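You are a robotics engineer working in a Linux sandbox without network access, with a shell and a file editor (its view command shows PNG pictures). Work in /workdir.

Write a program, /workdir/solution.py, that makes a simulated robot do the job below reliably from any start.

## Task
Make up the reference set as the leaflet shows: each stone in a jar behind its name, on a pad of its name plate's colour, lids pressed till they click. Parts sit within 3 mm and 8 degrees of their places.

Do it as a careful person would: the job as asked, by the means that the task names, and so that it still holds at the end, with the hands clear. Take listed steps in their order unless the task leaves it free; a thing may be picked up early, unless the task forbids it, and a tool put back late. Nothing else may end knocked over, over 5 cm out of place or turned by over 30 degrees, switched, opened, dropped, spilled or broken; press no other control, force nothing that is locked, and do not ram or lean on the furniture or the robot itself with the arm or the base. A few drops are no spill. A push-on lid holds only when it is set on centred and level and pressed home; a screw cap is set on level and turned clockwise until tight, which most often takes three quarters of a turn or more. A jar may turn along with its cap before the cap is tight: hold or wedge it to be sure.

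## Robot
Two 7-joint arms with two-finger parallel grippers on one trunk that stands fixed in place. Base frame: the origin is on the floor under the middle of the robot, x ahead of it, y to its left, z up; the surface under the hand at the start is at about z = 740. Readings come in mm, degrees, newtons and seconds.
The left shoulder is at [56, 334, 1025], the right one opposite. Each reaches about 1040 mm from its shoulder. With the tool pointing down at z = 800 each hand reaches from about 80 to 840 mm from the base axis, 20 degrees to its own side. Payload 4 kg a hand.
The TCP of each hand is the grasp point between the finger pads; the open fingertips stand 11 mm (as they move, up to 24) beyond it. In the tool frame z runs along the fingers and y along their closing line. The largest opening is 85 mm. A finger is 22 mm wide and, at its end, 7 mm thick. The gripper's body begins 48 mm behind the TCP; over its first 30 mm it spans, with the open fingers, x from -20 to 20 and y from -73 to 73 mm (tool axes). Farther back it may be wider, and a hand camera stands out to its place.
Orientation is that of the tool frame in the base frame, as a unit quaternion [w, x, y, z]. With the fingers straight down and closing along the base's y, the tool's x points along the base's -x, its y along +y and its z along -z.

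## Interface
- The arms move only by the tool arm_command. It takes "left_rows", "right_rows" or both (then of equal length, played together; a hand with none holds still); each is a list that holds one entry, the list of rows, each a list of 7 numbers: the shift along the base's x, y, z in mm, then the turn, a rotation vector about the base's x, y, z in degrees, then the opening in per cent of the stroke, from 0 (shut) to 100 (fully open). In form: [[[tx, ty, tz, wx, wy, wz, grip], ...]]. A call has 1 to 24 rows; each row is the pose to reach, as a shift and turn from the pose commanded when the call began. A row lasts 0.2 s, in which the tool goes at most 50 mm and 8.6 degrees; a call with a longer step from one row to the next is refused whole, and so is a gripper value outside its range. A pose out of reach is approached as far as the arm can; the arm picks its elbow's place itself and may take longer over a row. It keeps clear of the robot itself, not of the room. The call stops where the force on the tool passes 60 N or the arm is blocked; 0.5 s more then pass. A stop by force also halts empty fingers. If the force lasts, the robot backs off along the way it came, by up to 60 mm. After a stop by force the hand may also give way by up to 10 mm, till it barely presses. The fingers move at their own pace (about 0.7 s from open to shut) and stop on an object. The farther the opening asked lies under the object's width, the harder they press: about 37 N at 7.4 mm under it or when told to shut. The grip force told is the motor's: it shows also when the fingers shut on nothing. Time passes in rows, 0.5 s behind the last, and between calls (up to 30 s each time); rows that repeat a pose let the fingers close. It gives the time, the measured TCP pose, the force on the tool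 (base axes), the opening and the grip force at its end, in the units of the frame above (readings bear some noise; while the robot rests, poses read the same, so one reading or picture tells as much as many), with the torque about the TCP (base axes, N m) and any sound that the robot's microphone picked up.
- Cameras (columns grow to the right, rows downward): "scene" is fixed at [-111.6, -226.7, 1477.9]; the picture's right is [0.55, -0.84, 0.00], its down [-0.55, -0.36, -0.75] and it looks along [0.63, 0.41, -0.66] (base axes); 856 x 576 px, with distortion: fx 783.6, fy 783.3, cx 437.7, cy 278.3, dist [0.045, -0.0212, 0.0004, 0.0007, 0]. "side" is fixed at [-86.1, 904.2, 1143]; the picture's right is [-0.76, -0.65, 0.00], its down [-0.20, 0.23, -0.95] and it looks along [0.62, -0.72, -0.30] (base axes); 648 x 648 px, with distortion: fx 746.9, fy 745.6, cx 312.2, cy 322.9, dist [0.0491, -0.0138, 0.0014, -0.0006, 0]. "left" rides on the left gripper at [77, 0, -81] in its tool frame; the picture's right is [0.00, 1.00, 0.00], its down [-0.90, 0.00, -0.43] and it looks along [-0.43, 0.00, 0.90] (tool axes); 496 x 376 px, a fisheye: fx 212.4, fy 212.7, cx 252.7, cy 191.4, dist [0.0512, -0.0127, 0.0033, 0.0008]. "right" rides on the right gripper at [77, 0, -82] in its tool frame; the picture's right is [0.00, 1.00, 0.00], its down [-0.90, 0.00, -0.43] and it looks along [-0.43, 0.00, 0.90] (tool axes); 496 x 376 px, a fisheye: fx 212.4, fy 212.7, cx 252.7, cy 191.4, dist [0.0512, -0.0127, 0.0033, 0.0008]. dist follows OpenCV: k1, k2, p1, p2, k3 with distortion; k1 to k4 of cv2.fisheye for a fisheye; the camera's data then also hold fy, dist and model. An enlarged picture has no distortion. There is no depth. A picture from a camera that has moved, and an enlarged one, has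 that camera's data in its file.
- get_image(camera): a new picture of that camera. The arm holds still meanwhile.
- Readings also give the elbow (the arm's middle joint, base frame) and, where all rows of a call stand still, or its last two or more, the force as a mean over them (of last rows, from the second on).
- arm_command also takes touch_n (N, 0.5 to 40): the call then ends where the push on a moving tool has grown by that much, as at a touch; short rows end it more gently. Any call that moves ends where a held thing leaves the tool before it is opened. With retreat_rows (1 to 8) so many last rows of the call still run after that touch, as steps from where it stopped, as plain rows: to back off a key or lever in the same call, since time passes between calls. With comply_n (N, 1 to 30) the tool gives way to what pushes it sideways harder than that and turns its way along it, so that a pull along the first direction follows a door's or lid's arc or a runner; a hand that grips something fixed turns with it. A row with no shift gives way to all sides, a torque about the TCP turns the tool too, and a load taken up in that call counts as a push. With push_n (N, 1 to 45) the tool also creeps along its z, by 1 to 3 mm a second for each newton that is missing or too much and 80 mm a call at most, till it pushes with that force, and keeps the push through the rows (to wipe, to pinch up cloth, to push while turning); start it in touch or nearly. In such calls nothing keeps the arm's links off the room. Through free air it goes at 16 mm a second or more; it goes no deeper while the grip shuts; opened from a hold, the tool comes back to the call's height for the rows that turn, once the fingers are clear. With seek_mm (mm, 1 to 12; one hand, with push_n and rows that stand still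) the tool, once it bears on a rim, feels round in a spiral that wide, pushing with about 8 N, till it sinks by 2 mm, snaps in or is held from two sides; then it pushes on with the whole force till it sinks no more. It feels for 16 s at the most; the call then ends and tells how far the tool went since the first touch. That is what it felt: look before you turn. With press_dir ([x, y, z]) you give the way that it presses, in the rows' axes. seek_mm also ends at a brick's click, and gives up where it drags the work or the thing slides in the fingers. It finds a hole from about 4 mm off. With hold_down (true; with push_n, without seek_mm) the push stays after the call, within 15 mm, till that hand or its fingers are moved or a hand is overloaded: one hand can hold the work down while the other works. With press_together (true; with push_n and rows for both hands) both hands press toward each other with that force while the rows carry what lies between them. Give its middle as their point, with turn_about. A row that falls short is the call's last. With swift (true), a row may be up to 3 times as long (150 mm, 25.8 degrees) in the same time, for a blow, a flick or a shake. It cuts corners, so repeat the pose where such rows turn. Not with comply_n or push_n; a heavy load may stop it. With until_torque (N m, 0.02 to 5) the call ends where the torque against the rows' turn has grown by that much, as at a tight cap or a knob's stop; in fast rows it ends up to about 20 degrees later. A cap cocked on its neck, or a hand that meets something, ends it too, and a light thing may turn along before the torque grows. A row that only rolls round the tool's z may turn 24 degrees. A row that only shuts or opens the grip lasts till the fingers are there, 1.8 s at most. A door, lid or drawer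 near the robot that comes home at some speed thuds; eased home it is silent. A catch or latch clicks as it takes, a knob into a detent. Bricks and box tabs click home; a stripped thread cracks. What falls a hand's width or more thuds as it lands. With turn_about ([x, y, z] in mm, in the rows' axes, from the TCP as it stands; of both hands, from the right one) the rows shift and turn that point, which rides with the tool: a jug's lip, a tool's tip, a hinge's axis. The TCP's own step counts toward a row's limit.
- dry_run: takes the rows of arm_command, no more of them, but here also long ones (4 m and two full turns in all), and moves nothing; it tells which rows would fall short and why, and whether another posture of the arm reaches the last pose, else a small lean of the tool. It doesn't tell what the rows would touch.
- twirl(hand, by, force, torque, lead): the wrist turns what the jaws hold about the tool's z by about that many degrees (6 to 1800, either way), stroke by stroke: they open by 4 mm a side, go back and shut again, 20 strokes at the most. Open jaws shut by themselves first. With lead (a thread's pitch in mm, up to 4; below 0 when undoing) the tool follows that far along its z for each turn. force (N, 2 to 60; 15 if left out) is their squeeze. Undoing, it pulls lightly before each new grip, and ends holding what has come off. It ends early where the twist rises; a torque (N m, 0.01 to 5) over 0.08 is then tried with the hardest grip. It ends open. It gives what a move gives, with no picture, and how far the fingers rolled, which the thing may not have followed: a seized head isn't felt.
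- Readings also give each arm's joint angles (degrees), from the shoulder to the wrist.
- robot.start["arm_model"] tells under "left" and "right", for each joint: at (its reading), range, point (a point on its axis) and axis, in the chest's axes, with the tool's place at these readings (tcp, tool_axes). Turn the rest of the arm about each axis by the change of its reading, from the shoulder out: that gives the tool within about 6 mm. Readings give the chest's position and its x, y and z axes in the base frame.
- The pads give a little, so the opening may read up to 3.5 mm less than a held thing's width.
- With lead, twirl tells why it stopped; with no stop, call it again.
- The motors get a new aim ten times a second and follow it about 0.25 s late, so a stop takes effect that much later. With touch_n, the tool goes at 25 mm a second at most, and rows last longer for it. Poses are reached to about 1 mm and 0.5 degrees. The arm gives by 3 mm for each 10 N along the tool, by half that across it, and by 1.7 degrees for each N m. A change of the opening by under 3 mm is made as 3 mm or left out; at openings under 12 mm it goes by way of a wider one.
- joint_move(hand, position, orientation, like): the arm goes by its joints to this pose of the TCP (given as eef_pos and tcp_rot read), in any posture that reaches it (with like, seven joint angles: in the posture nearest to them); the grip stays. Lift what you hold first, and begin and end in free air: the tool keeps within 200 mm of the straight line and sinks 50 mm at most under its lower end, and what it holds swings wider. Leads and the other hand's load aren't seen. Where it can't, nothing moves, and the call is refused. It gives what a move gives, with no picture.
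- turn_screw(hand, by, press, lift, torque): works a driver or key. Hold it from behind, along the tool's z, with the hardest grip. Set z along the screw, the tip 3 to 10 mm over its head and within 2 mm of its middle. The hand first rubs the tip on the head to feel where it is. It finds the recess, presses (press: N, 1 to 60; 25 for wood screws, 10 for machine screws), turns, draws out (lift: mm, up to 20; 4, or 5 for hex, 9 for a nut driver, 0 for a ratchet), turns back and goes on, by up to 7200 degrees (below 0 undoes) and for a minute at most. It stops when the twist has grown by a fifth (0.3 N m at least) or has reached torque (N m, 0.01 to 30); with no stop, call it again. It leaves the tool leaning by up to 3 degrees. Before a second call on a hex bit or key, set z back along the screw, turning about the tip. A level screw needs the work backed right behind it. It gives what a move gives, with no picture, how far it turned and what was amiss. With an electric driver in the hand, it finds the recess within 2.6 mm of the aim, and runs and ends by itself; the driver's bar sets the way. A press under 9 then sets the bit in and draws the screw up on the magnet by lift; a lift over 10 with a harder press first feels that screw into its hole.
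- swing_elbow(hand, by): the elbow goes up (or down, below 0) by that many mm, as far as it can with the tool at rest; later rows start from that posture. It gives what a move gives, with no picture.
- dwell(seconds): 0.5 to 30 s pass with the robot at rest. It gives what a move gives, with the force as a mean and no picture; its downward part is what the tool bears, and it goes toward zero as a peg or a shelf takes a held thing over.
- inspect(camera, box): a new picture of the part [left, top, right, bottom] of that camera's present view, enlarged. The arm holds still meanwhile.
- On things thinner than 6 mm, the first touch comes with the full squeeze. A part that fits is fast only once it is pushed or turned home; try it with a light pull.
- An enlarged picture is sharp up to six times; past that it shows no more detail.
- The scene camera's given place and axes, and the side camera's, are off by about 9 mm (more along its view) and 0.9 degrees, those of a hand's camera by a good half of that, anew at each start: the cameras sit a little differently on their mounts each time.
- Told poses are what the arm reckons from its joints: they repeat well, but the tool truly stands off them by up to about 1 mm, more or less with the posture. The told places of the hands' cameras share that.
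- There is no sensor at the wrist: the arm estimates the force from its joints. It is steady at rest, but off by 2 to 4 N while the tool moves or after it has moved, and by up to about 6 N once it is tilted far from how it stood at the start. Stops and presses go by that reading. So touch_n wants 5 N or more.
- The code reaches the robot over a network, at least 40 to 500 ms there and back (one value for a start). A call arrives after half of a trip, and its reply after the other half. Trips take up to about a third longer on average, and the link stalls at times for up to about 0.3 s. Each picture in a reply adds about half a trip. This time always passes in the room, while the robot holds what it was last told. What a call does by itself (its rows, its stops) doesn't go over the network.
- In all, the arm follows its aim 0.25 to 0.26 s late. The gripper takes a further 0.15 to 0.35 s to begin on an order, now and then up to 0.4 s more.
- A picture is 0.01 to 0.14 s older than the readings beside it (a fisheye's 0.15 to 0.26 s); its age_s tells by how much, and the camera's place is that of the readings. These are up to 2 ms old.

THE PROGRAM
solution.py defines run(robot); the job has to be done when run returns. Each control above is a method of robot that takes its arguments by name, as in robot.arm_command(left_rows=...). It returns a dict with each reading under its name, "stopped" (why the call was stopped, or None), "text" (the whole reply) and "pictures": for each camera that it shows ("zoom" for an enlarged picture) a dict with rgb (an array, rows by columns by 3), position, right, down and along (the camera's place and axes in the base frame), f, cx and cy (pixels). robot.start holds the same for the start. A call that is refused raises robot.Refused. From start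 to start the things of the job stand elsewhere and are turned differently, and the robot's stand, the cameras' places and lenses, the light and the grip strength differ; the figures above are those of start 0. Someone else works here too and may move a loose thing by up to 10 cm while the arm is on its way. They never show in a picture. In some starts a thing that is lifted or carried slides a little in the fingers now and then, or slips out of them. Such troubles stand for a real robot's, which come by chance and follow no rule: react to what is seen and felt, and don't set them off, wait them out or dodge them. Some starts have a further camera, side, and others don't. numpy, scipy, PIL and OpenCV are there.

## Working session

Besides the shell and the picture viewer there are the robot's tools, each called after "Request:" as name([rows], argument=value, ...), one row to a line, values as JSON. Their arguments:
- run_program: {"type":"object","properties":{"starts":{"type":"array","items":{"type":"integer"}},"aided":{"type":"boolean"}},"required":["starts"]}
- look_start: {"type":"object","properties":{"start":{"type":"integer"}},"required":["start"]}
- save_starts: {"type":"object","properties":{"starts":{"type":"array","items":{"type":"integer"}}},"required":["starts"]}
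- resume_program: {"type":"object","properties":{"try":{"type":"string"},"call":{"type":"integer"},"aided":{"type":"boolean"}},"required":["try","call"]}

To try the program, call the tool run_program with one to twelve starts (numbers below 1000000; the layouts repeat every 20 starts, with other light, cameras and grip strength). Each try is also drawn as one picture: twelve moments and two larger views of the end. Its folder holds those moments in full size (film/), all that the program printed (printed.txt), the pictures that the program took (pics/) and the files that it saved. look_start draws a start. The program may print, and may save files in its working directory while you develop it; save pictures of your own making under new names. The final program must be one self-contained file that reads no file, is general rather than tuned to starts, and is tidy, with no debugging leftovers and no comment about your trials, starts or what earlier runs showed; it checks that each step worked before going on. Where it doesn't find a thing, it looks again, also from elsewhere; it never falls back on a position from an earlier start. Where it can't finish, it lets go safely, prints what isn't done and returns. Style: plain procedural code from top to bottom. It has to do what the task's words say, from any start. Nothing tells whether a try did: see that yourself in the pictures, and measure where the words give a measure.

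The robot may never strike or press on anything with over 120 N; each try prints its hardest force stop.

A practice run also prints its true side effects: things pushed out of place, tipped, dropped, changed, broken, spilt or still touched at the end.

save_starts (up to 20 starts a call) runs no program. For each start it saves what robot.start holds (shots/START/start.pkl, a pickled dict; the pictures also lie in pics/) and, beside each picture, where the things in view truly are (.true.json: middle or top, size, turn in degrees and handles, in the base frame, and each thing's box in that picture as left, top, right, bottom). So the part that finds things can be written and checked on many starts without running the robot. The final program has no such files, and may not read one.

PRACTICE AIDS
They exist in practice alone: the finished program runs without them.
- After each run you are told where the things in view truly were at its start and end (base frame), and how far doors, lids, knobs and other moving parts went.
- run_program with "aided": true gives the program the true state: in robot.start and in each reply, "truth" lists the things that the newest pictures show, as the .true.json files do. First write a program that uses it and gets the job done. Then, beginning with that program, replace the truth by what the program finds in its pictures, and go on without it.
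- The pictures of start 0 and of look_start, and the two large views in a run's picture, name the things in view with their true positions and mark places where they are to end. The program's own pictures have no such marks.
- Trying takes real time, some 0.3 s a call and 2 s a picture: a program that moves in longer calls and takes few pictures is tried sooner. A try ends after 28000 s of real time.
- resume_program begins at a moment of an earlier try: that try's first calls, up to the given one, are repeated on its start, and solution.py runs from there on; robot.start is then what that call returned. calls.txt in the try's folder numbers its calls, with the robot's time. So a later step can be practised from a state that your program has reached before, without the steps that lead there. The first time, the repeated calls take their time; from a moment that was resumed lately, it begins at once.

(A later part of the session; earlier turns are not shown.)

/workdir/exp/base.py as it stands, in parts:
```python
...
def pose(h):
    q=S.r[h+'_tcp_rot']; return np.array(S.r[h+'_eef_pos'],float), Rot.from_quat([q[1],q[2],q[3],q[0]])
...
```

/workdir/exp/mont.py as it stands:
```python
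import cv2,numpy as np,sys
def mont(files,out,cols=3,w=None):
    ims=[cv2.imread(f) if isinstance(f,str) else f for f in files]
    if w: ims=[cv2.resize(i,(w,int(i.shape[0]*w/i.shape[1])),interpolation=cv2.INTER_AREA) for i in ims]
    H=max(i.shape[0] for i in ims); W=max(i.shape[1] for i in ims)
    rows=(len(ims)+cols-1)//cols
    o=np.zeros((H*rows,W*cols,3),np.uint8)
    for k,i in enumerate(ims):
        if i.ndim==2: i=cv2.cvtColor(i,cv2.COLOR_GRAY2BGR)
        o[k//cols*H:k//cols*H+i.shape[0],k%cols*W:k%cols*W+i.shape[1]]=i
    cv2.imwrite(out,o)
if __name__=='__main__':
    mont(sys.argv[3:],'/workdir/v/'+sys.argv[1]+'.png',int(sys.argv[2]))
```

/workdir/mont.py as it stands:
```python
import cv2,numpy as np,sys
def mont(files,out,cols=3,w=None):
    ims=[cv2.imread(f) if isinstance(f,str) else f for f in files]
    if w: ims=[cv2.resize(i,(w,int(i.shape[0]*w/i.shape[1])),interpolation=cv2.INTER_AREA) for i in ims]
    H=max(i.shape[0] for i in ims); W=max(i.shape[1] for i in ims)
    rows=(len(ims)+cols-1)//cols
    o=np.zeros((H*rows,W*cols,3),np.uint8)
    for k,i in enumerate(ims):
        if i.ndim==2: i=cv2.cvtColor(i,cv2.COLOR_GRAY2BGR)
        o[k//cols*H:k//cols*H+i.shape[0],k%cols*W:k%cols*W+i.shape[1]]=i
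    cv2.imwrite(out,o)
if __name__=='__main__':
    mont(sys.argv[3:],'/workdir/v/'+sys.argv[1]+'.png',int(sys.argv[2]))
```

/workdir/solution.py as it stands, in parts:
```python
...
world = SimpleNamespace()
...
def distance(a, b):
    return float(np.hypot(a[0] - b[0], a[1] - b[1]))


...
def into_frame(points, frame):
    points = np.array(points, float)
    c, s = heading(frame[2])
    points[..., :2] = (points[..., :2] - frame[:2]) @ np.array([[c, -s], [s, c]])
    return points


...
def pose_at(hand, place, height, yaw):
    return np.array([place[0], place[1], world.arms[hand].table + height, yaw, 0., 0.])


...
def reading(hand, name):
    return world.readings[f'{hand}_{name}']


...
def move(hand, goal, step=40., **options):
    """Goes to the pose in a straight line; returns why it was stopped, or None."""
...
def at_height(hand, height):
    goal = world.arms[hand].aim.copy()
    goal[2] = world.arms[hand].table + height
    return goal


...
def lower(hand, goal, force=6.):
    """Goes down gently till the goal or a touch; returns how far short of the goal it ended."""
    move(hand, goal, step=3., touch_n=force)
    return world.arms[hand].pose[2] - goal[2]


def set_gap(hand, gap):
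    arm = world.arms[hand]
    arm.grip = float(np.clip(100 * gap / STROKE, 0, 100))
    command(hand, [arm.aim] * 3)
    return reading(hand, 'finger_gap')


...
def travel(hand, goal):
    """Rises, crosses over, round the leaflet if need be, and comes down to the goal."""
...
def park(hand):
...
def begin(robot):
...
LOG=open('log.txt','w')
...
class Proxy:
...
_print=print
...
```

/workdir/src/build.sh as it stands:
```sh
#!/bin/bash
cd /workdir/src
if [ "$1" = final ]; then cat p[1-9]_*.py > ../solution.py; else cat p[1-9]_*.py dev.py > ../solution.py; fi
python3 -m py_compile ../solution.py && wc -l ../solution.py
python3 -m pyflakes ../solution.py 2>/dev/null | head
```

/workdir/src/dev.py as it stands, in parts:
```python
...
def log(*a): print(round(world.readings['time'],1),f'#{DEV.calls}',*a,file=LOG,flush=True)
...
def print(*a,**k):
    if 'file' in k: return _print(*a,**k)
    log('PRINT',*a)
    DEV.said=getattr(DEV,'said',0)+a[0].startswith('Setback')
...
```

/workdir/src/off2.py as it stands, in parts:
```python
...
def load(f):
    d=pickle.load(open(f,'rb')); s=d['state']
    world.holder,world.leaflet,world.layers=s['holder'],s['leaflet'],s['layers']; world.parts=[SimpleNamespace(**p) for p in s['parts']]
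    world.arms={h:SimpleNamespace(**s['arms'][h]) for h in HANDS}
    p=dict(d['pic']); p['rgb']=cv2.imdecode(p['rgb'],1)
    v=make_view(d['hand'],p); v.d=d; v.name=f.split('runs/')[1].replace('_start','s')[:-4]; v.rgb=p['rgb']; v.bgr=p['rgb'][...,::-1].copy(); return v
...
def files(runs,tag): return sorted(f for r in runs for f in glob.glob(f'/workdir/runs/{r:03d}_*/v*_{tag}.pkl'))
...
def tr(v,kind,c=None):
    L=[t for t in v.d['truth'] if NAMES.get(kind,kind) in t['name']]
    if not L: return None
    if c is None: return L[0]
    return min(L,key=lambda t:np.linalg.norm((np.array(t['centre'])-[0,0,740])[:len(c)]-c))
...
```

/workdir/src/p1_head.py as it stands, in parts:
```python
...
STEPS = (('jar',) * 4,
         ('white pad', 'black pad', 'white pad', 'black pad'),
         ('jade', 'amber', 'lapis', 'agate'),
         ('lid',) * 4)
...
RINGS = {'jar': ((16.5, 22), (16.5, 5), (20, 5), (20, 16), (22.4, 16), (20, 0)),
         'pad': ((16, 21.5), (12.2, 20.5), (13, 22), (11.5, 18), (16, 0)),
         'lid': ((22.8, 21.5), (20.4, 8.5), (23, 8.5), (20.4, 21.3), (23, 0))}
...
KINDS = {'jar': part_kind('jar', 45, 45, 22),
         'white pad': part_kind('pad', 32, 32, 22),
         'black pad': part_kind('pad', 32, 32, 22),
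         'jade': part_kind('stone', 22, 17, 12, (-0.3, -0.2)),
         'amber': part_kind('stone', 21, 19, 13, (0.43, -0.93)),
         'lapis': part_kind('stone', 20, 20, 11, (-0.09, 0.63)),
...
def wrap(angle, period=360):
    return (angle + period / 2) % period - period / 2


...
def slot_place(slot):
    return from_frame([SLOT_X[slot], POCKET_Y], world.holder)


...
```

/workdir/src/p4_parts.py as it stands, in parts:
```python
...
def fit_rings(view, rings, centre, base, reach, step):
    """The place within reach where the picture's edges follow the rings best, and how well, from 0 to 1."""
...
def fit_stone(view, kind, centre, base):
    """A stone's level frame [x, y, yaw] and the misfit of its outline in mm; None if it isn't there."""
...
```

Request:
run_program(starts=[3,15,17,9], aided=true)

```text
start 3: the program ran to its end; ended at 599 s after 377 calls; force stops 4, the hardest at 60 N; side effects: none; picture: runs/018_start3/film.png
truly, at the start (base frame, mm): jar holder middle [630.0, 209.0, 752.0], turned -90.0 degrees; gem jar middle [497.0, 328.0, 751.0], turned -64.0 degrees; jar pad middle [712.0, 291.0, 751.0], turned 101.0 degrees; jade stone middle [691.0, 24.0, 746.0], turned -119.0 degrees; gem jar middle [523.0, 496.0, 751.0], turned -111.0 degrees; jar pad middle [709.0, 405.0, 751.0], turned -77.0 degrees; amber stone middle [524.0, 179.0, 746.0], turned -75.0 degrees; gem jar middle [642.0, 434.0, 751.0], turned 152.0 degrees; jar pad middle [725.0, 149.0, 751.0], turned -91.0 degrees; lapis stone middle [648.0, -3.0, 745.0], turned -38.0 degrees; gem jar middle [727.0, 536.0, 751.0], turned -86.0 degrees; jar pad middle [720.0, 215.0, 751.0], turned -56.0 degrees; agate stone middle [528.0, 6.0, 746.0], turned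 -6.0 degrees; jar lid middle [472.0, 10.0, 752.0], turned -88.0 degrees; jar lid middle [606.0, -75.0, 752.0], turned 96.0 degrees; jar lid middle [715.0, -58.0, 752.0], turned -65.0 degrees
truly, at the end (base frame, mm): jar holder middle [630.0, 209.0, 752.0], turned -90.0 degrees; gem jar middle [497.0, 328.0, 751.0], turned -64.0 degrees; jar pad middle [704.0, 330.0, 751.0], turned 109.0 degrees; jade stone middle [691.0, 24.0, 746.0], turned -119.0 degrees; gem jar middle [523.0, 496.0, 751.0], turned -111.0 degrees; jar pad middle [716.0, 399.0, 751.0], turned -73.0 degrees; amber stone middle [524.0, 179.0, 746.0], turned -75.0 degrees; gem jar middle [634.0, 523.0, 751.0], turned 150.0 degrees; jar pad middle [725.0, 149.0, 751.0], turned -91.0 degrees; lapis stone middle [648.0, -3.0, 745.0], turned -38.0 degrees; gem jar middle [727.0, 536.0, 751.0], turned -86.0 degrees; jar pad middle [720.0, 215.0, 751.0], turned -56.0 degrees; agate stone middle [528.0, 6.0, 746.0], turned -6.0 degrees; jar lid middle [472.0, 10.0, 752.0], turned -88.0 degrees; jar lid middle [606.0, -75.0, 752.0], turned 96.0 degrees; jar lid middle [715.0, -58.0, 752.0], turned -65.0 degrees

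start 15: the program ran to its end; ended at 533 s after 369 calls; force stops 0; side effects: none; picture: runs/018_start15/film.png
truly, at the start (base frame, mm): jar holder middle [408.0, 165.0, 752.0], turned 91.0 degrees; gem jar middle [425.0, 376.0, 751.0], turned 155.0 degrees; jar pad middle [510.0, 305.0, 751.0], turned -53.0 degrees; jade stone middle [553.0, -113.0, 746.0], turned -133.0 degrees; gem jar middle [452.0, 460.0, 751.0], turned -125.0 degrees; jar pad middle [638.0, 229.0, 751.0], turned -94.0 degrees; amber stone middle [491.0, -34.0, 746.0], turned -118.0 degrees; gem jar middle [619.0, 370.0, 751.0], turned -118.0 degrees; jar pad middle [537.0, 176.0, 751.0], turned -75.0 degrees; lapis stone middle [660.0, 36.0, 745.0], turned -34.0 degrees; gem jar middle [544.0, 495.0, 751.0], turned -70.0 degrees; jar pad middle [640.0, 152.0, 751.0], turned -77.0 degrees; agate stone middle [498.0, -96.0, 746.0], turned 55.0 degrees; jar lid middle [416.0, -64.0, 752.0], turned -105.0 degrees; jar lid middle [639.0, -174.0, 752.0], turned -1.0 degrees; jar lid middle [615.0, -100.0, 752.0], turned -56.0 degrees
truly, at the end (base frame, mm): jar holder middle [408.0, 165.0, 752.0], turned 91.0 degrees; gem jar middle [425.0, 376.0, 751.0], turned 155.0 degrees; jar pad middle [487.0, 315.0, 751.0], turned -49.0 degrees; jade stone middle [553.0, -113.0, 746.0], turned -133.0 degrees; gem jar middle [452.0, 460.0, 751.0], turned -125.0 degrees; jar pad middle [638.0, 229.0, 751.0], turned -94.0 degrees; amber stone middle [491.0, -34.0, 746.0], turned -118.0 degrees; gem jar middle [619.0, 370.0, 751.0], turned -118.0 degrees; jar pad middle [537.0, 176.0, 751.0], turned -75.0 degrees; lapis stone middle [660.0, 36.0, 745.0], turned -34.0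 degrees; gem jar middle [544.0, 495.0, 751.0], turned -70.0 degrees; jar pad middle [640.0, 152.0, 751.0], turned -77.0 degrees; agate stone middle [498.0, -96.0, 746.0], turned 55.0 degrees; jar lid middle [416.0, -64.0, 752.0], turned -105.0 degrees; jar lid middle [639.0, -174.0, 752.0], turned -1.0 degrees; jar lid middle [615.0, -100.0, 752.0], turned -56.0 degrees

start 17: the program ran to its end; ended at 622 s after 379 calls; force stops 2, the hardest at 60 N; side effects: none; picture: runs/018_start17/film.png
truly, at the start (base frame, mm): jar holder middle [465.0, 115.0, 752.0], turned 179.0 degrees; gem jar middle [558.0, 253.0, 751.0], turned -84.0 degrees; jar pad middle [659.0, 235.0, 751.0], turned 152.0 degrees; jade stone middle [609.0, 28.0, 746.0], turned -119.0 degrees; gem jar middle [533.0, 371.0, 751.0], turned -63.0 degrees; jar pad middle [654.0, 291.0, 751.0], turned -99.0 degrees; amber stone middle [510.0, -7.0, 746.0], turned -95.0 degrees; gem jar middle [658.0, 358.0, 751.0], turned -135.0 degrees; jar pad middle [651.0, 86.0, 751.0], turned -102.0 degrees; lapis stone middle [577.0, -46.0, 745.0], turned 47.0 degrees; gem jar middle [660.0, 489.0, 751.0], turned -58.0 degrees; jar pad middle [639.0, 146.0, 751.0], turned -109.0 degrees; agate stone middle [489.0, 29.0, 746.0], turned -5.0 degrees; jar lid middle [421.0, -82.0, 752.0], turned -120.0 degrees; jar lid middle [562.0, -151.0, 752.0], turned -65.0 degrees; jar lid middle [652.0, -76.0, 752.0], turned -108.0 degrees
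truly, at the end (base frame, mm): jar holder middle [465.0, 115.0, 752.0], turned 179.0 degrees; gem jar middle [558.0, 253.0, 751.0], turned -84.0 degrees; jar pad middle [659.0, 235.0, 751.0], turned 152.0 degrees; jade stone middle [609.0, 28.0, 746.0], turned -119.0 degrees; gem jar middle [533.0, 371.0, 751.0], turned -63.0 degrees; jar pad middle [654.0, 291.0, 751.0], turned -99.0 degrees; amber stone middle [510.0, -7.0, 746.0], turned -95.0 degrees; gem jar middle [658.0, 358.0, 751.0], turned -135.0 degrees; jar pad middle [651.0, 86.0, 751.0], turned -102.0 degrees; lapis stone middle [577.0, -46.0, 745.0], turned 47.0 degrees; gem jar middle [660.0, 489.0, 751.0], turned -58.0 degrees; jar pad middle [646.0, 148.0, 751.0], turned -118.0 degrees; agate stone middle [489.0, 29.0, 746.0], turned -5.0 degrees; jar lid middle [421.0, -82.0, 752.0], turned -120.0 degrees; jar lid middle [562.0, -151.0, 752.0], turned -65.0 degrees; jar lid middle [652.0, -76.0, 752.0], turned -108.0 degrees

start 9: the program ran to its end; ended at 598 s after 391 calls; force stops 6, the hardest at 60 N; side effects: none; picture: runs/018_start9/film.png
truly, at the start (base frame, mm): jar holder middle [490.0, 65.0, 752.0], turned -103.0 degrees; gem jar middle [464.0, 269.0, 751.0], turned -96.0 degrees; jar pad middle [632.0, 112.0, 751.0], turned -77.0 degrees; jade stone middle [555.0, -190.0, 746.0], turned 160.0 degrees; gem jar middle [395.0, 356.0, 751.0], turned -116.0 degrees; jar pad middle [633.0, 210.0, 751.0], turned -84.0 degrees; amber stone middle [459.0, -115.0, 746.0], turned -109.0 degrees; gem jar middle [583.0, 272.0, 751.0], turned -104.0 degrees; jar pad middle [618.0, 2.0, 751.0], turned -93.0 degrees; lapis stone middle [542.0, -112.0, 745.0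], turned -22.0 degrees; gem jar middle [506.0, 352.0, 751.0], turned -62.0 degrees; jar pad middle [603.0, 55.0, 751.0], turned -79.0 degrees; agate stone middle [401.0, -135.0, 746.0], turned -20.0 degrees; jar lid middle [424.0, -207.0, 752.0], turned -77.0 degrees; jar lid middle [495.0, -287.0, 752.0], turned -156.0 degrees; jar lid middle [723.0, -142.0, 752.0], turned -97.0 degrees
truly, at the end (base frame, mm): jar holder middle [490.0, 65.0, 752.0], turned -103.0 degrees; gem jar middle [464.0, 269.0, 751.0], turned -96.0 degrees; jar pad middle [633.0, 110.0, 751.0], turned -71.0 degrees; jade stone middle [555.0, -190.0, 746.0], turned 160.0 degrees; gem jar middle [395.0, 356.0, 751.0], turned -116.0 degrees; jar pad middle [634.0, 209.0, 751.0], turned -94.0 degrees; amber stone middle [459.0, -115.0, 746.0], turned -109.0 degrees; gem jar middle [583.0, 272.0, 751.0], turned -104.0 degrees; jar pad middle [634.0, -8.0, 751.0], turned -94.0 degrees; lapis stone middle [542.0, -112.0, 745.0], turned -22.0 degrees; gem jar middle [506.0, 352.0, 751.0], turned -62.0 degrees; jar pad middle [602.0, 58.0, 751.0], turned -73.0 degrees; agate stone middle [401.0, -135.0, 746.0], turned -20.0 degrees; jar lid middle [424.0, -207.0, 752.0], turned -77.0 degrees; jar lid middle [495.0, -287.0, 752.0], turned -156.0 degrees; jar lid middle [723.0, -142.0, 752.0], turned -97.0 degrees
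```

```bash
cd /workdir; python3 - <<'E'
import glob,numpy as np
np.set_printoptions(suppress=True,precision=1,linewidth=200)
R={}
for f in sorted(glob.glob('runs/018_*/log.txt')):
    for l in open(f):
        w=l.split()
        if '#' in l: continue
        x=[float(eval(a)) for a in w[1:]]; R.setdefault(w[0],[]).append(x)
        if x[-2]>2 or x[-1]>2 or abs(x[-3])>2 or abs(x[-5])>2 or x[5]<1.5: print(f[5:16],l.strip())
for k,A in R.items():
    A=np.array(A); print(k,len(A),'stops',A[:,:2].sum(0),'min',A[:,2:].min(0),'med',np.median(A[:,2:],0),'max',A[:,2:].max(0))
E
```

```text
018_start15 27 0 True 22.8 19.1 27.6 0.0 -0.2 -0.3 -25.0 0 0
018_start15 34,27 1 True 26.0 7.9 32.0 1.8 -0.2 0.3 -24.8 0 0
018_start15 ramp25 0 True 22.0 23.4 27.2 0.1 -0.3 1.0 -25.5 0 0
018_start15 24 0 False 26.0 6.7 26.0 6.7 -2.1 0.0 -0.6 0 0
018_start15 ramp25 0 True 22.0 22.1 27.2 0.0 -1.9 0.5 -24.5 0 0
018_start17 ramp25 1 True 27.5 17.4 34.7 0.0 0.7 3.0 -24.5 0 0
018_start17 29,24 1 False 24.0 1.1 25.6 6.7 2.1 0.1 0.8 0 0
018_start17 34,24 1 True 28.8 9.9 23.7 0.1 -0.1 1.0 -24.7 0 0
018_start17 ramp25 0 True 25.6 6.5 30.7 1.5 -0.5 -1.4 -24.6 0 0
018_start17 29,24 1 False 27.5 7.6 27.2 0.2 0.7 -0.3 -24.8 0 0
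018_start17 ramp25 1 True 28.5 18.9 32.0 1.6 1.6 -1.3 -25.0 0 0
018_start17 29,24 2 True 27.2 14.7 22.1 0.1 1.5 -0.5 -24.8 0 0
018_start17 24 1 True 26.9 18.0 24.0 0.1 -0.7 -0.4 -24.6 0 0
018_start17 34,24 1 True 28.0 3.4 24.3 0.1 1.0 2.2 -24.6 0 0
018_start17 29,24 1 True 25.3 11.4 26.4 1.3 0.8 -3.1 -24.7 0 0
018_start17 24 1 True 28.8 9.0 23.7 0.1 1.7 2.0 -24.6 0 0
018_start17 24 0 True 25.9 15.1 27.5 0.1 0.3 -0.2 -24.5 0 0
018_start17 ramp25 1 True 28.5 12.3 28.8 1.1 0.7 0.2 -25.0 0 0
018_start17 24 1 True 27.5 3.9 28.0 0.1 0.1 -0.3 -24.5 0 0
018_start17 ramp25 1 True 29.6 7.6 25.3 0.2 1.5 -0.9 -25.2 0 0
018_start17 34,24 1 True 26.9 17.3 26.9 0.0 1.8 -2.7 -25.4 0 0
018_start17 ramp25 1 True 29.1 1.9 24.8 0.1 -0.8 2.1 -24.8 0 0
018_start17 34,24 1 False 28.8 8.4 28.5 1.2 -1.6 -0.4 -23.3 0 0
018_start17 29,24 2 True 28.5 14.9 24.3 0.1 -0.9 2.5 -24.4 0 0
018_start3/ 27 1 True 28.3 7.7 27.7 0.1 1.6 -0.8 -24.3 0 0
018_start3/ ramp25 1 True 28.3 1.9 24.4 0.1 1.4 0.1 -24.3 0 0
018_start3/ 29,24 1 True 25.5 10.1 23.5 0.1 2.4 2.3 -24.6 0 0
018_start3/ ramp25 1 True 29.1 0.8 24.9 0.1 1.1 0.1 -24.2 0 0
018_start3/ ramp25 1 True 28.0 11.7 34.7 0.6 1.6 -3.1 -24.7 0 0
018_start3/ 29,24 1 False 21.6 21.0 25.5 0.1 1.4 0.9 -7.8 1 0
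018_start3/ 29,24 1 False 26.9 13.3 25.5 5.4 1.2 0.0 -3.1 0 0
018_start3/ ramp25 1 True 26.9 11.0 17.6 0.2 0.8 0.4 -25.5 0 0
018_start3/ ramp25 1 True 27.2 12.9 25.2 0.1 -0.5 1.5 -24.7 0 0
018_start3/ 27 1 True 28.3 3.4 27.2 0.1 1.4 0.8 -25.3 0 0
018_start3/ ramp25 1 True 29.1 4.0 34.7 0.0 2.4 0.1 -24.8 0 0
018_start3/ 29,24 1 True 28.3 11.5 26.3 0.1 0.4 0.6 -24.1 0 0
018_start3/ 24 0 True 21.3 20.8 26.3 0.1 0.1 0.4 -23.8 0 0
018_start3/ ramp25 1 True 27.2 13.6 15.1 0.1 3.1 -3.8 -25.2 0 0
018_start3/ 31,27r 1 False 28.0 2.4 28.0 1.8 2.5 0.5 0.8 0 0
018_start3/ ramp25 1 True 29.1 8.9 25.2 0.1 -0.0 0.7 -24.9 0 0
018_start3/ 29,24 0 True 21.3 19.6 24.4 0.1 -0.4 2.1 -24.7 0 0
018_start9/ 24 1 True 28.0 13.2 23.6 0.1 -1.5 1.6 -24.4 0 0
018_start9/ 34,27 1 True 28.8 2.9 26.8 0.1 0.3 -0.2 -25.4 0 0
018_start9/ 34,24 1 True 26.4 17.9 24.0 0.0 0.4 1.5 -24.7 0 0
018_start9/ ramp25 0 True 26.0 7.4 24.8 0.1 1.2 -0.8 -24.4 0 0
018_start9/ 24 1 True 27.6 17.2 24.0 0.1 0.0 -3.9 -24.8 0 0
018_start9/ 34,24 1 True 25.6 12.7 32.4 1.4 -0.1 -0.3 -25.1 0 0
018_start9/ 29,24 1 True 32.4 1.2 23.6 0.1 -0.7 -1.3 -25.2 0 0
018_start9/ 34,27 1 True 28.8 2.3 27.6 0.1 0.7 0.4 -24.6 0 0
018_start9/ 34,24 1 False 27.2 17.5 23.6 0.0 -0.0 4.8 -23.9 5 0
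018_start9/ ramp25 1 True 25.6 8.4 28.4 0.1 3.7 1.0 -25.2 0 0
018_start9/ 29,24 1 True 25.2 4.1 34.0 0.0 0.7 -3.5 -24.6 0 0
018_start9/ 34,27 1 True 28.4 3.7 31.2 1.9 -1.5 0.4 -24.8 0 0
018_start9/ 34,24 1 False 28.0 2.3 27.6 0.0 -3.1 -1.7 -23.8 0 0
018_start9/ ramp25 1 True 28.4 2.7 27.2 0.0 1.3 -2.6 -24.2 0 0
018_start9/ 29,24 1 False 25.2 11.6 25.6 6.2 2.2 -0.4 -1.5 1 0
018_start9/ ramp25 1 True 25.2 8.1 28.8 0.0 -0.3 1.2 -25.9 0 0
018_start9/ 24 1 True 28.0 3.2 26.8 1.5 -0.8 -0.4 -24.4 0 0
018_start9/ 34,27 1 True 28.8 2.4 27.6 0.0 -1.1 -3.1 -25.1 0 0
018_start9/ 34,24 1 True 28.0 3.2 23.2 0.0 0.4 -0.2 -24.3 0 0
018_start9/ ramp25 0 True 25.6 12.5 15.2 0.1 2.0 -6.9 -24.4 0 0
018_start9/ 24 1 True 27.6 14.3 26.4 0.0 -1.5 0.0 -25.3 0 0
018_start9/ ramp25 1 False 29.6 1.3 25.2 0.1 -0.3 0.5 -23.9 0 0
018_start9/ 29,24 0 True 22.4 0.0 24.0 0.0 1.3 -0.4 -18.1 0 0
018_start9/ 24 1 True 28.0 3.4 14.4 0.1 -1.1 -0.4 -24.6 0 0
018_start9/ ramp25 1 True 28.8 2.3 27.6 0.9 1.2 -0.2 -24.9 0 0
018_start9/ 29,24 1 False 28.4 9.8 22.4 0.0 0.1 -0.2 -1.1 0 0
018_start9/ 24 1 True 28.8 1.6 24.0 0.1 -3.7 2.5 -24.5 0 0
018_start9/ ramp25 1 True 28.4 2.1 27.2 0.1 0.3 -0.1 -24.4 0 0
27 36 stops [6. 3.] min [ 22.8   2.   25.9   0.   -1.6  -1.  -25.3   0.    0. ] med [28.   3.5 27.6  3.4 -0.1  0.  -0.6  0.   0. ] max [28.8 19.1 28.   6.1  1.8  1.1  0.9  0.   0. ]
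24 36 stops [12. 11.] min [ 21.3   1.6  14.4   0.   -3.7  -3.9 -25.3   0.    0. ] med [26.   6.7 25.6  5.6 -0.2  0.2 -0.8  0.   0. ] max [28.8 25.9 28.   8.9  1.7  2.5  0.8  1.   0. ]
34,27 36 stops [7. 5.] min [ 26.    1.4  26.    0.   -1.8  -3.1 -25.4   0.    0. ] med [27.9  3.4 27.6  3.1  0.   0.2 -0.7  0.   0. ] max [28.8  7.9 32.   5.6  1.5  0.9  0.8  0.   0. ]
34,24 36 stops [12.  7.] min [ 24.4   0.   23.2   0.   -3.1  -2.7 -25.4   0.    0. ] med [26.   6.6 25.6  5.3 -0.2  0.2 -0.9  0.   0. ] max [28.8 17.9 32.4  7.3  1.8  4.8  0.5  5.   0. ]
ramp25 36 stops [23. 23.] min [ 22.    0.1  15.1   0.   -1.9  -6.9 -25.9   0.    0. ] med [ 27.2   6.5  26.4   0.2   0.4   0.1 -24.4   0.    0. ] max [34.7 23.4 34.7  6.9  3.7  3.   0.3  0.   0. ]
31,27r 36 stops [23.  0.] min [26.3  0.8 26.3  1.8 -1.8 -0.7 -1.7  0.   0. ] med [27.6  3.8 27.6  3.7  0.1  0.2 -0.1  0.   0. ] max [36.   9.2 28.   6.5  2.5  1.1  0.9  0.   0. ]
29,24 36 stops [30.  9.] min [ 21.3   0.   22.1   0.   -0.9  -3.5 -25.2   0.    0. ] med [25.6  7.6 25.6  5.9  0.7 -0.1 -0.6  0.   0. ] max [33.3 21.  34.   9.7  2.4  2.5  1.4  1.   0. ]
```

```bash
cd /workdir/src; ./build.sh; cat >> ../solution.py <<'E'
def run(robot):
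    begin(Proxy(robot)); h='left'; arm=world.arms[h]; rng=np.random.default_rng(0)
    pads=[np.array(t['centre'][:2],float) for t in robot.start['truth'] if 'pad' in t['name']]
    pads.sort(key=lambda p:p[0]); park('right')
    S={'12:28.5':(12,[28.5]),'12:29.5':(12,[29.5]),'12:27':(12,[27]),'7:27':(7,[27]),'7:28.5':(7,[28.5]),'7:25':(7,[25]),'12:31,28':(12,[31,28]),'3:27':(3,[27])}
    def pad(p): 
        t=min([t for t in world.readings['truth'] if 'pad' in t['name']],key=lambda t:distance(t['centre'],p)); return t
    p=pads.pop(0); fresh=True
    for k in range(72):
        name=list(S)[k%len(S)]; hold,gaps=S[name]
        try:
            arm.grip=100*46/85
            if fresh: travel(h,pose_at(h,p,100,30)); world.robot.get_image(camera=h); fresh=False
            lower(h,pose_at(h,p,23.4+hold,30)+np.r_[rng.normal(0,.6,2),0,0,0,0]); stops=0
            for g in gaps:
                for n in range(3):
                    set_gap(h,g)
                    if not world.readings['stopped']: break
                    stops+=1
            a=(reading(h,'finger_gap'),reading(h,'finger_force')); t0=pad(p); b=arm.aim.copy()
            stops2=bool(move(h,at_height(h,34+hold)+[-15,0,0,-30,0,0])) or bool(move(h,b+[0,0,6,0,0,0])); t=pad(p)
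            _print(name,stops,stops2,*a,reading(h,'finger_gap'),reading(h,'finger_force'),*into_frame(np.array(t['centre'])-[0,0,arm.pose[2]-12.4-hold],arm.pose[[0,1,3]]).round(1),t['tilt'],t0['tilt'],file=LOG)
            lower(h,b); set_gap(h,46); t=pad(p)
            if t['tilt']>5 or distance(t['centre'],p)>5:
                if not pads: break
                p=pads.pop(0); fresh=True
            else: p=np.array(t['centre'][:2],float)
        except Setback as e: log(e)
E
cat > padstat.py <<'E'
import glob,sys,numpy as np
np.set_printoptions(suppress=True,precision=1,linewidth=200)
R={}
for f in sorted(glob.glob(f'/workdir/runs/{sys.argv[1]}_*/log.txt')):
    for l in open(f):
        w=l.split()
        if '#' in l: continue
        x=[float(eval(a)) for a in w[1:]]; R.setdefault(w[0],[]).append(x)
for k,A in R.items():
    A=np.array(A); ok=A[:,1]==0; print(k,len(A),'stops',(A[:,:2]>0).sum(0),'lost',(A[:,8]<-3).sum(),'grip',np.percentile(A[:,2],[0,50,100]),np.percentile(A[:,3],[0,50,100]),'after',np.percentile(A[ok,4],[0,50,100]),np.percentile(A[ok,5],[0,50,100]),'x',np.abs(A[ok,6]).max(),'z',np.percentile(A[ok,8],[0,50]),'tilt',A[:,9].max())
E
```

```text
1322 ../solution.py
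```

Request:
run_program(starts=[3,17,9], aided=true)

```text
start 3: the program ran to its end; ended at 788 s after 462 calls; force stops 0; side effects: none; picture: runs/019_start3/film.png
truly, at the start (base frame, mm): jar holder middle [630.0, 209.0, 752.0], turned -90.0 degrees; gem jar middle [497.0, 328.0, 751.0], turned -64.0 degrees; jar pad middle [712.0, 291.0, 751.0], turned 101.0 degrees; jade stone middle [691.0, 24.0, 746.0], turned -119.0 degrees; gem jar middle [523.0, 496.0, 751.0], turned -111.0 degrees; jar pad middle [709.0, 405.0, 751.0], turned -77.0 degrees; amber stone middle [524.0, 179.0, 746.0], turned -75.0 degrees; gem jar middle [642.0, 434.0, 751.0], turned 152.0 degrees; jar pad middle [725.0, 149.0, 751.0], turned -91.0 degrees; lapis stone middle [648.0, -3.0, 745.0], turned -38.0 degrees; gem jar middle [727.0, 536.0, 751.0], turned -86.0 degrees; jar pad middle [720.0, 215.0, 751.0], turned -56.0 degrees; agate stone middle [528.0, 6.0, 746.0], turned -6.0 degrees; jar lid middle [472.0, 10.0, 752.0], turned -88.0 degrees; jar lid middle [606.0, -75.0, 752.0], turned 96.0 degrees; jar lid middle [715.0, -58.0, 752.0], turned -65.0 degrees
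truly, at the end (base frame, mm): jar holder middle [630.0, 209.0, 752.0], turned -90.0 degrees; gem jar middle [497.0, 328.0, 751.0], turned -64.0 degrees; jar pad middle [712.0, 291.0, 751.0], turned 101.0 degrees; jade stone middle [691.0, 24.0, 746.0], turned -119.0 degrees; gem jar middle [523.0, 496.0, 751.0], turned -111.0 degrees; jar pad middle [694.0, 450.0, 751.0], turned -71.0 degrees; amber stone middle [524.0, 179.0, 746.0], turned -75.0 degrees; gem jar middle [639.0, 434.0, 751.0], turned 151.0 degrees; jar pad middle [725.0, 149.0, 751.0], turned -91.0 degrees; lapis stone middle [648.0, -3.0, 745.0], turned -38.0 degrees; gem jar middle [727.0, 536.0, 751.0], turned -86.0 degrees; jar pad middle [720.0, 215.0, 751.0], turned -56.0 degrees; agate stone middle [528.0, 6.0, 746.0], turned -6.0 degrees; jar lid middle [472.0, 10.0, 752.0], turned -88.0 degrees; jar lid middle [606.0, -75.0, 752.0], turned 96.0 degrees; jar lid middle [715.0, -58.0, 752.0], turned -65.0 degrees

start 17: the program ran to its end; ended at 834 s after 473 calls; force stops 0; side effects: none; picture: runs/019_start17/film.png
truly, at the start (base frame, mm): jar holder middle [465.0, 115.0, 752.0], turned 179.0 degrees; gem jar middle [558.0, 253.0, 751.0], turned -84.0 degrees; jar pad middle [659.0, 235.0, 751.0], turned 152.0 degrees; jade stone middle [609.0, 28.0, 746.0], turned -119.0 degrees; gem jar middle [533.0, 371.0, 751.0], turned -63.0 degrees; jar pad middle [654.0, 291.0, 751.0], turned -99.0 degrees; amber stone middle [510.0, -7.0, 746.0], turned -95.0 degrees; gem jar middle [658.0, 358.0, 751.0], turned -135.0 degrees; jar pad middle [651.0, 86.0, 751.0], turned -102.0 degrees; lapis stone middle [577.0, -46.0, 745.0], turned 47.0 degrees; gem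 jar middle [660.0, 489.0, 751.0], turned -58.0 degrees; jar pad middle [639.0, 146.0, 751.0], turned -109.0 degrees; agate stone middle [489.0, 29.0, 746.0], turned -5.0 degrees; jar lid middle [421.0, -82.0, 752.0], turned -120.0 degrees; jar lid middle [562.0, -151.0, 752.0], turned -65.0 degrees; jar lid middle [652.0, -76.0, 752.0], turned -108.0 degrees
truly, at the end (base frame, mm): jar holder middle [465.0, 115.0, 752.0], turned 179.0 degrees; gem jar middle [558.0, 253.0, 751.0], turned -84.0 degrees; jar pad middle [659.0, 235.0, 751.0], turned 152.0 degrees; jade stone middle [609.0, 28.0, 746.0], turned -119.0 degrees; gem jar middle [533.0, 371.0, 751.0], turned -63.0 degrees; jar pad middle [654.0, 291.0, 751.0], turned -99.0 degrees; amber stone middle [510.0, -7.0, 746.0], turned -95.0 degrees; gem jar middle [658.0, 358.0, 751.0], turned -135.0 degrees; jar pad middle [651.0, 87.0, 751.0], turned -116.0 degrees; lapis stone middle [577.0, -46.0, 745.0], turned 47.0 degrees; gem jar middle [660.0, 489.0, 751.0], turned -58.0 degrees; jar pad middle [630.0, 143.0, 751.0], turned -138.0 degrees; agate stone middle [489.0, 29.0, 746.0], turned -5.0 degrees; jar lid middle [421.0, -82.0, 752.0], turned -120.0 degrees; jar lid middle [562.0, -151.0, 752.0], turned -65.0 degrees; jar lid middle [652.0, -76.0, 752.0], turned -108.0 degrees

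start 9: the program ran to its end; ended at 694 s after 426 calls; force stops 0; side effects: none; picture: runs/019_start9/film.png
truly, at the start (base frame, mm): jar holder middle [490.0, 65.0, 752.0], turned -103.0 degrees; gem jar middle [464.0, 269.0, 751.0], turned -96.0 degrees; jar pad middle [632.0, 112.0, 751.0], turned -77.0 degrees; jade stone middle [555.0, -190.0, 746.0], turned 160.0 degrees; gem jar middle [395.0, 356.0, 751.0], turned -116.0 degrees; jar pad middle [633.0, 210.0, 751.0], turned -84.0 degrees; amber stone middle [459.0, -115.0, 746.0], turned -109.0 degrees; gem jar middle [583.0, 272.0, 751.0], turned -104.0 degrees; jar pad middle [618.0, 2.0, 751.0], turned -93.0 degrees; lapis stone middle [542.0, -112.0, 745.0], turned -22.0 degrees; gem jar middle [506.0, 352.0, 751.0], turned -62.0 degrees; jar pad middle [603.0, 55.0, 751.0], turned -79.0 degrees; agate stone middle [401.0, -135.0, 746.0], turned -20.0 degrees; jar lid middle [424.0, -207.0, 752.0], turned -77.0 degrees; jar lid middle [495.0, -287.0, 752.0], turned -156.0 degrees; jar lid middle [723.0, -142.0, 752.0], turned -97.0 degrees
truly, at the end (base frame, mm): jar holder middle [431.0, 83.0, 752.0], turned -102.0 degrees; gem jar middle [464.0, 269.0, 751.0], turned -96.0 degrees; jar pad middle [626.0, 119.0, 751.0], turned -85.0 degrees; jade stone middle [555.0, -190.0, 746.0], turned 160.0 degrees; gem jar middle [395.0, 356.0, 751.0], turned -116.0 degrees; jar pad middle [626.0, 209.0, 751.0], turned -114.0 degrees; amber stone middle [459.0, -115.0, 746.0], turned -109.0 degrees; gem jar middle [583.0, 272.0, 751.0], turned -104.0 degrees; jar pad middle [607.0, 3.0, 751.0], turned -112.0 degrees; lapis stone middle [542.0, -112.0, 745.0], turned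 -22.0 degrees; gem jar middle [506.0, 352.0, 751.0], turned -62.0 degrees; jar pad middle [593.0, 54.0, 751.0], turned -107.0 degrees; agate stone middle [401.0, -135.0, 746.0], turned -20.0 degrees; jar lid middle [424.0, -207.0, 752.0], turned -77.0 degrees; jar lid middle [495.0, -287.0, 752.0], turned -156.0 degrees; jar lid middle [723.0, -142.0, 752.0], turned -97.0 degrees
```

```bash
cd /workdir; python3 src/padstat.py 019
```

```text
12:28.5 26 stops [6 2] lost 1 grip [28.  28.8 37.5] [0.3 2.  4.6] after [28.  28.8 29.7] [0.9 2.  4.2] x 1.7 z [-1.1 -0.2] tilt 0.0
12:29.5 26 stops [11  1] lost 0 grip [28.4 29.9 30.5] [0.1 1.3 2.7] after [28.4 30.  30.5] [0.3 1.3 2.3] x 1.8 z [-0.9  0.1] tilt 0.0
12:27 26 stops [7 1] lost 3 grip [23.2 28.  30.8] [0.  3.1 9.5] after [26.4 28.  28. ] [0.3 3.  6. ] x 7.6 z [-8.3 -0.3] tilt 0.0
7:27 26 stops [5 0] lost 0 grip [26.4 27.7 28.8] [2.  3.5 6.6] after [26.4 27.7 28. ] [2.  3.6 6. ] x 1.8 z [-1.7 -0.3] tilt 1.0
7:28.5 26 stops [5 0] lost 0 grip [28.  28.8 29.2] [0.8 2.2 3.5] after [28.  28.8 29.2] [1.2 2.2 3.6] x 1.5 z [-1.1  0. ] tilt 0.0
7:25 26 stops [8 4] lost 3 grip [21.6 26.4 34.7] [ 0.1  5.3 19.6] after [24.4 26.4 26.9] [3.  5.1 9.3] x 1.9 z [-1.3 -0.3] tilt 0.0
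12:31,28 25 stops [10  0] lost 0 grip [27.2 28.  29.2] [1.1 2.5 5.2] after [26.9 28.  29.2] [1.6 2.5 4.9] x 2.0 z [-1.2  0. ] tilt 0.0
3:27 25 stops [6 1] lost 1 grip [26.4 28.  32.8] [1.7 3.1 6.5] after [26.4 27.9 28. ] [2.1 3.  5.3] x 1.9 z [-0.8 -0.2] tilt 0.0
```

```bash
cd /workdir; grep -v look_round runs/017_start3/log.txt | awk '$1>140 && $1<182' | cut -c1-165; grep -v look_round runs/017_start1/log.txt | awk '$1>705 && $1<722' | cut -c1-165; cd src; python3 - <<'E'
from off2 import *
R={}
for f in files([17],'see_seated'):
    v=load(f); c=v.d['centre']; slot=int(np.argmin([distance(slot_place(s),c) for s in range(4)])); n=world.layers[slot]
    for k in (n,n+1):
        if k>3: continue
        name=STEPS[k][slot]; K=KINDS[name]
        if K.family=='stone':
            fr,e=fit_stone(v,K,c,K.seat); t=tr(v,name)
            if k==n: R.setdefault((name,'in'),[]).append([e,*(fr[:2]-t['centre'][:2]),wrap(fr[2]-t['yaw'],180)])
            else: R.setdefault((name,'absent'),[]).append([min(e,9)])
        else:
            p,s=fit_rings(v,RINGS[K.family],c,K.seat,9,.3); R.setdefault((name,'in' if k==n else 'absent'),[]).append([s,distance(p,c)])
for k in sorted(R): A=np.array(R[k]); print(k,len(A),A.min(0),np.median(A,0),A.max(0))
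E
```

```text
143.2 #89    lower short 1.9 h49.8 gap 45.1/30.5 F[-1.5, 1.0, 4.4]
143.2 #90    holder v30 True 2 [ 0.03  0.01 -0.02]
149.9 #95    holder v31 True 2 [ 0.01 -0.09  0.03]
149.9 #96    measure v32 [0.19 0.61 0.  ] score 0.42 (array([-0.71,  0.76,  0.  ]), 153.0, 0)
149.9 #96 == jar 1
149.9 #96  pick left jar [496.66 328.16]
157.9 #102    measure v34 [ 1.82 -0.94  0.  ] score 0.41 (array([ 1.37, -0.81,  0.  ]), -64.0, 0)
162.1 #104    lower short -0.1 h33.4 gap 58.8/0.2 F[1.5, 0.5, 0.2]
164.4 #105  grip h33.6 gap 44.5/30.4 F[1.4, 0.6, 0.1] [-0.1  0.   0. ]
168.0 #108    holder v35 True 3 [ 0.19  0.26 -0.03]
168.0 #109    measure v36 [-0.23 -0.05  0.  ] score 0.28 (array([-0.6,  0.5, -0.9]), -53.0, 1)
168.0 #109  hold [-0.18  0.15  0.  ] h83.5 gap 44.5/30.2 F[0.3, 1.0, -0.3]
171.4 #111    lower short 8.6 h56.2 gap 44.5/30.5 F[0.2, 0.4, -0.2]
171.4 #112    stopped stopped in row 2 (left hand): it sank and bears again, or is held from two sides; the commanded pose is now th
708.3 #546    measure v160 [ 0.14 -0.14  0.  ] score 0.45 (array([ 0.15, -0.67,  0.  ]), -110.0, 0)
712.0 #548    lower short 5.6 h34.4 gap 59.6/0.0 F[0.7, -0.1, 2.4]
712.0 #548 PRINT Setback: the fingers met something on their way down to the lid
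716.3 #552 == lid 2
716.3 #552  pick right lid [716.85 -99.3 ]
720.3 #556    measure v163 [0.16 0.   0.  ] score 0.47 (array([-0.12, -0.27,  0.  ]), -110.0, 0)
('agate', 'absent') 3 [9] [9.] [9]
('agate', 'in') 4 [ 0.03 -0.57 -0.44 -0.26] [ 0.03 -0.2  -0.07  0.25] [0.17 0.06 1.08 0.68]
('amber', 'absent') 5 [9] [9.] [9]
('amber', 'in') 3 [ 0.02 -0.96 -0.52 -1.05] [ 0.02 -0.9  -0.14 -0.62] [ 0.03 -0.45  0.25 -0.34]
('black pad', 'absent') 12 [0.13 0.46] [0.16 1.23] [0.2  6.08]
('black pad', 'in') 8 [0.36 0.  ] [0.39 0.49] [0.4  0.72]
('jade', 'absent') 5 [9] [9.] [9]
('jade', 'in') 3 [ 0.04 -0.88 -0.14 -0.32] [ 0.06 -0.77  0.03  0.27] [0.07 0.2  1.29 0.37]
('jar', 'in') 23 [0.35 0.25] [0.38 0.52] [0.42 1.05]
('lapis', 'absent') 4 [9] [9.] [9]
('lapis', 'in') 3 [  0.02  -0.84   0.35 -84.91] [  0.02  -0.43   0.51 -51.47] [  0.02  -0.26   1.32 -25.24]
('lid', 'absent') 13 [0.17 0.48] [0.18 0.9 ] [0.2  2.23]
('lid', 'in') 13 [0.25 0.2 ] [0.32 1.17] [0.39 1.7 ]
('white pad', 'absent') 11 [0.14 0.58] [0.17 1.23] [0.2  5.53]
('white pad', 'in') 9 [0.27 0.18] [0.31 0.36] [0.37 1.16]
```

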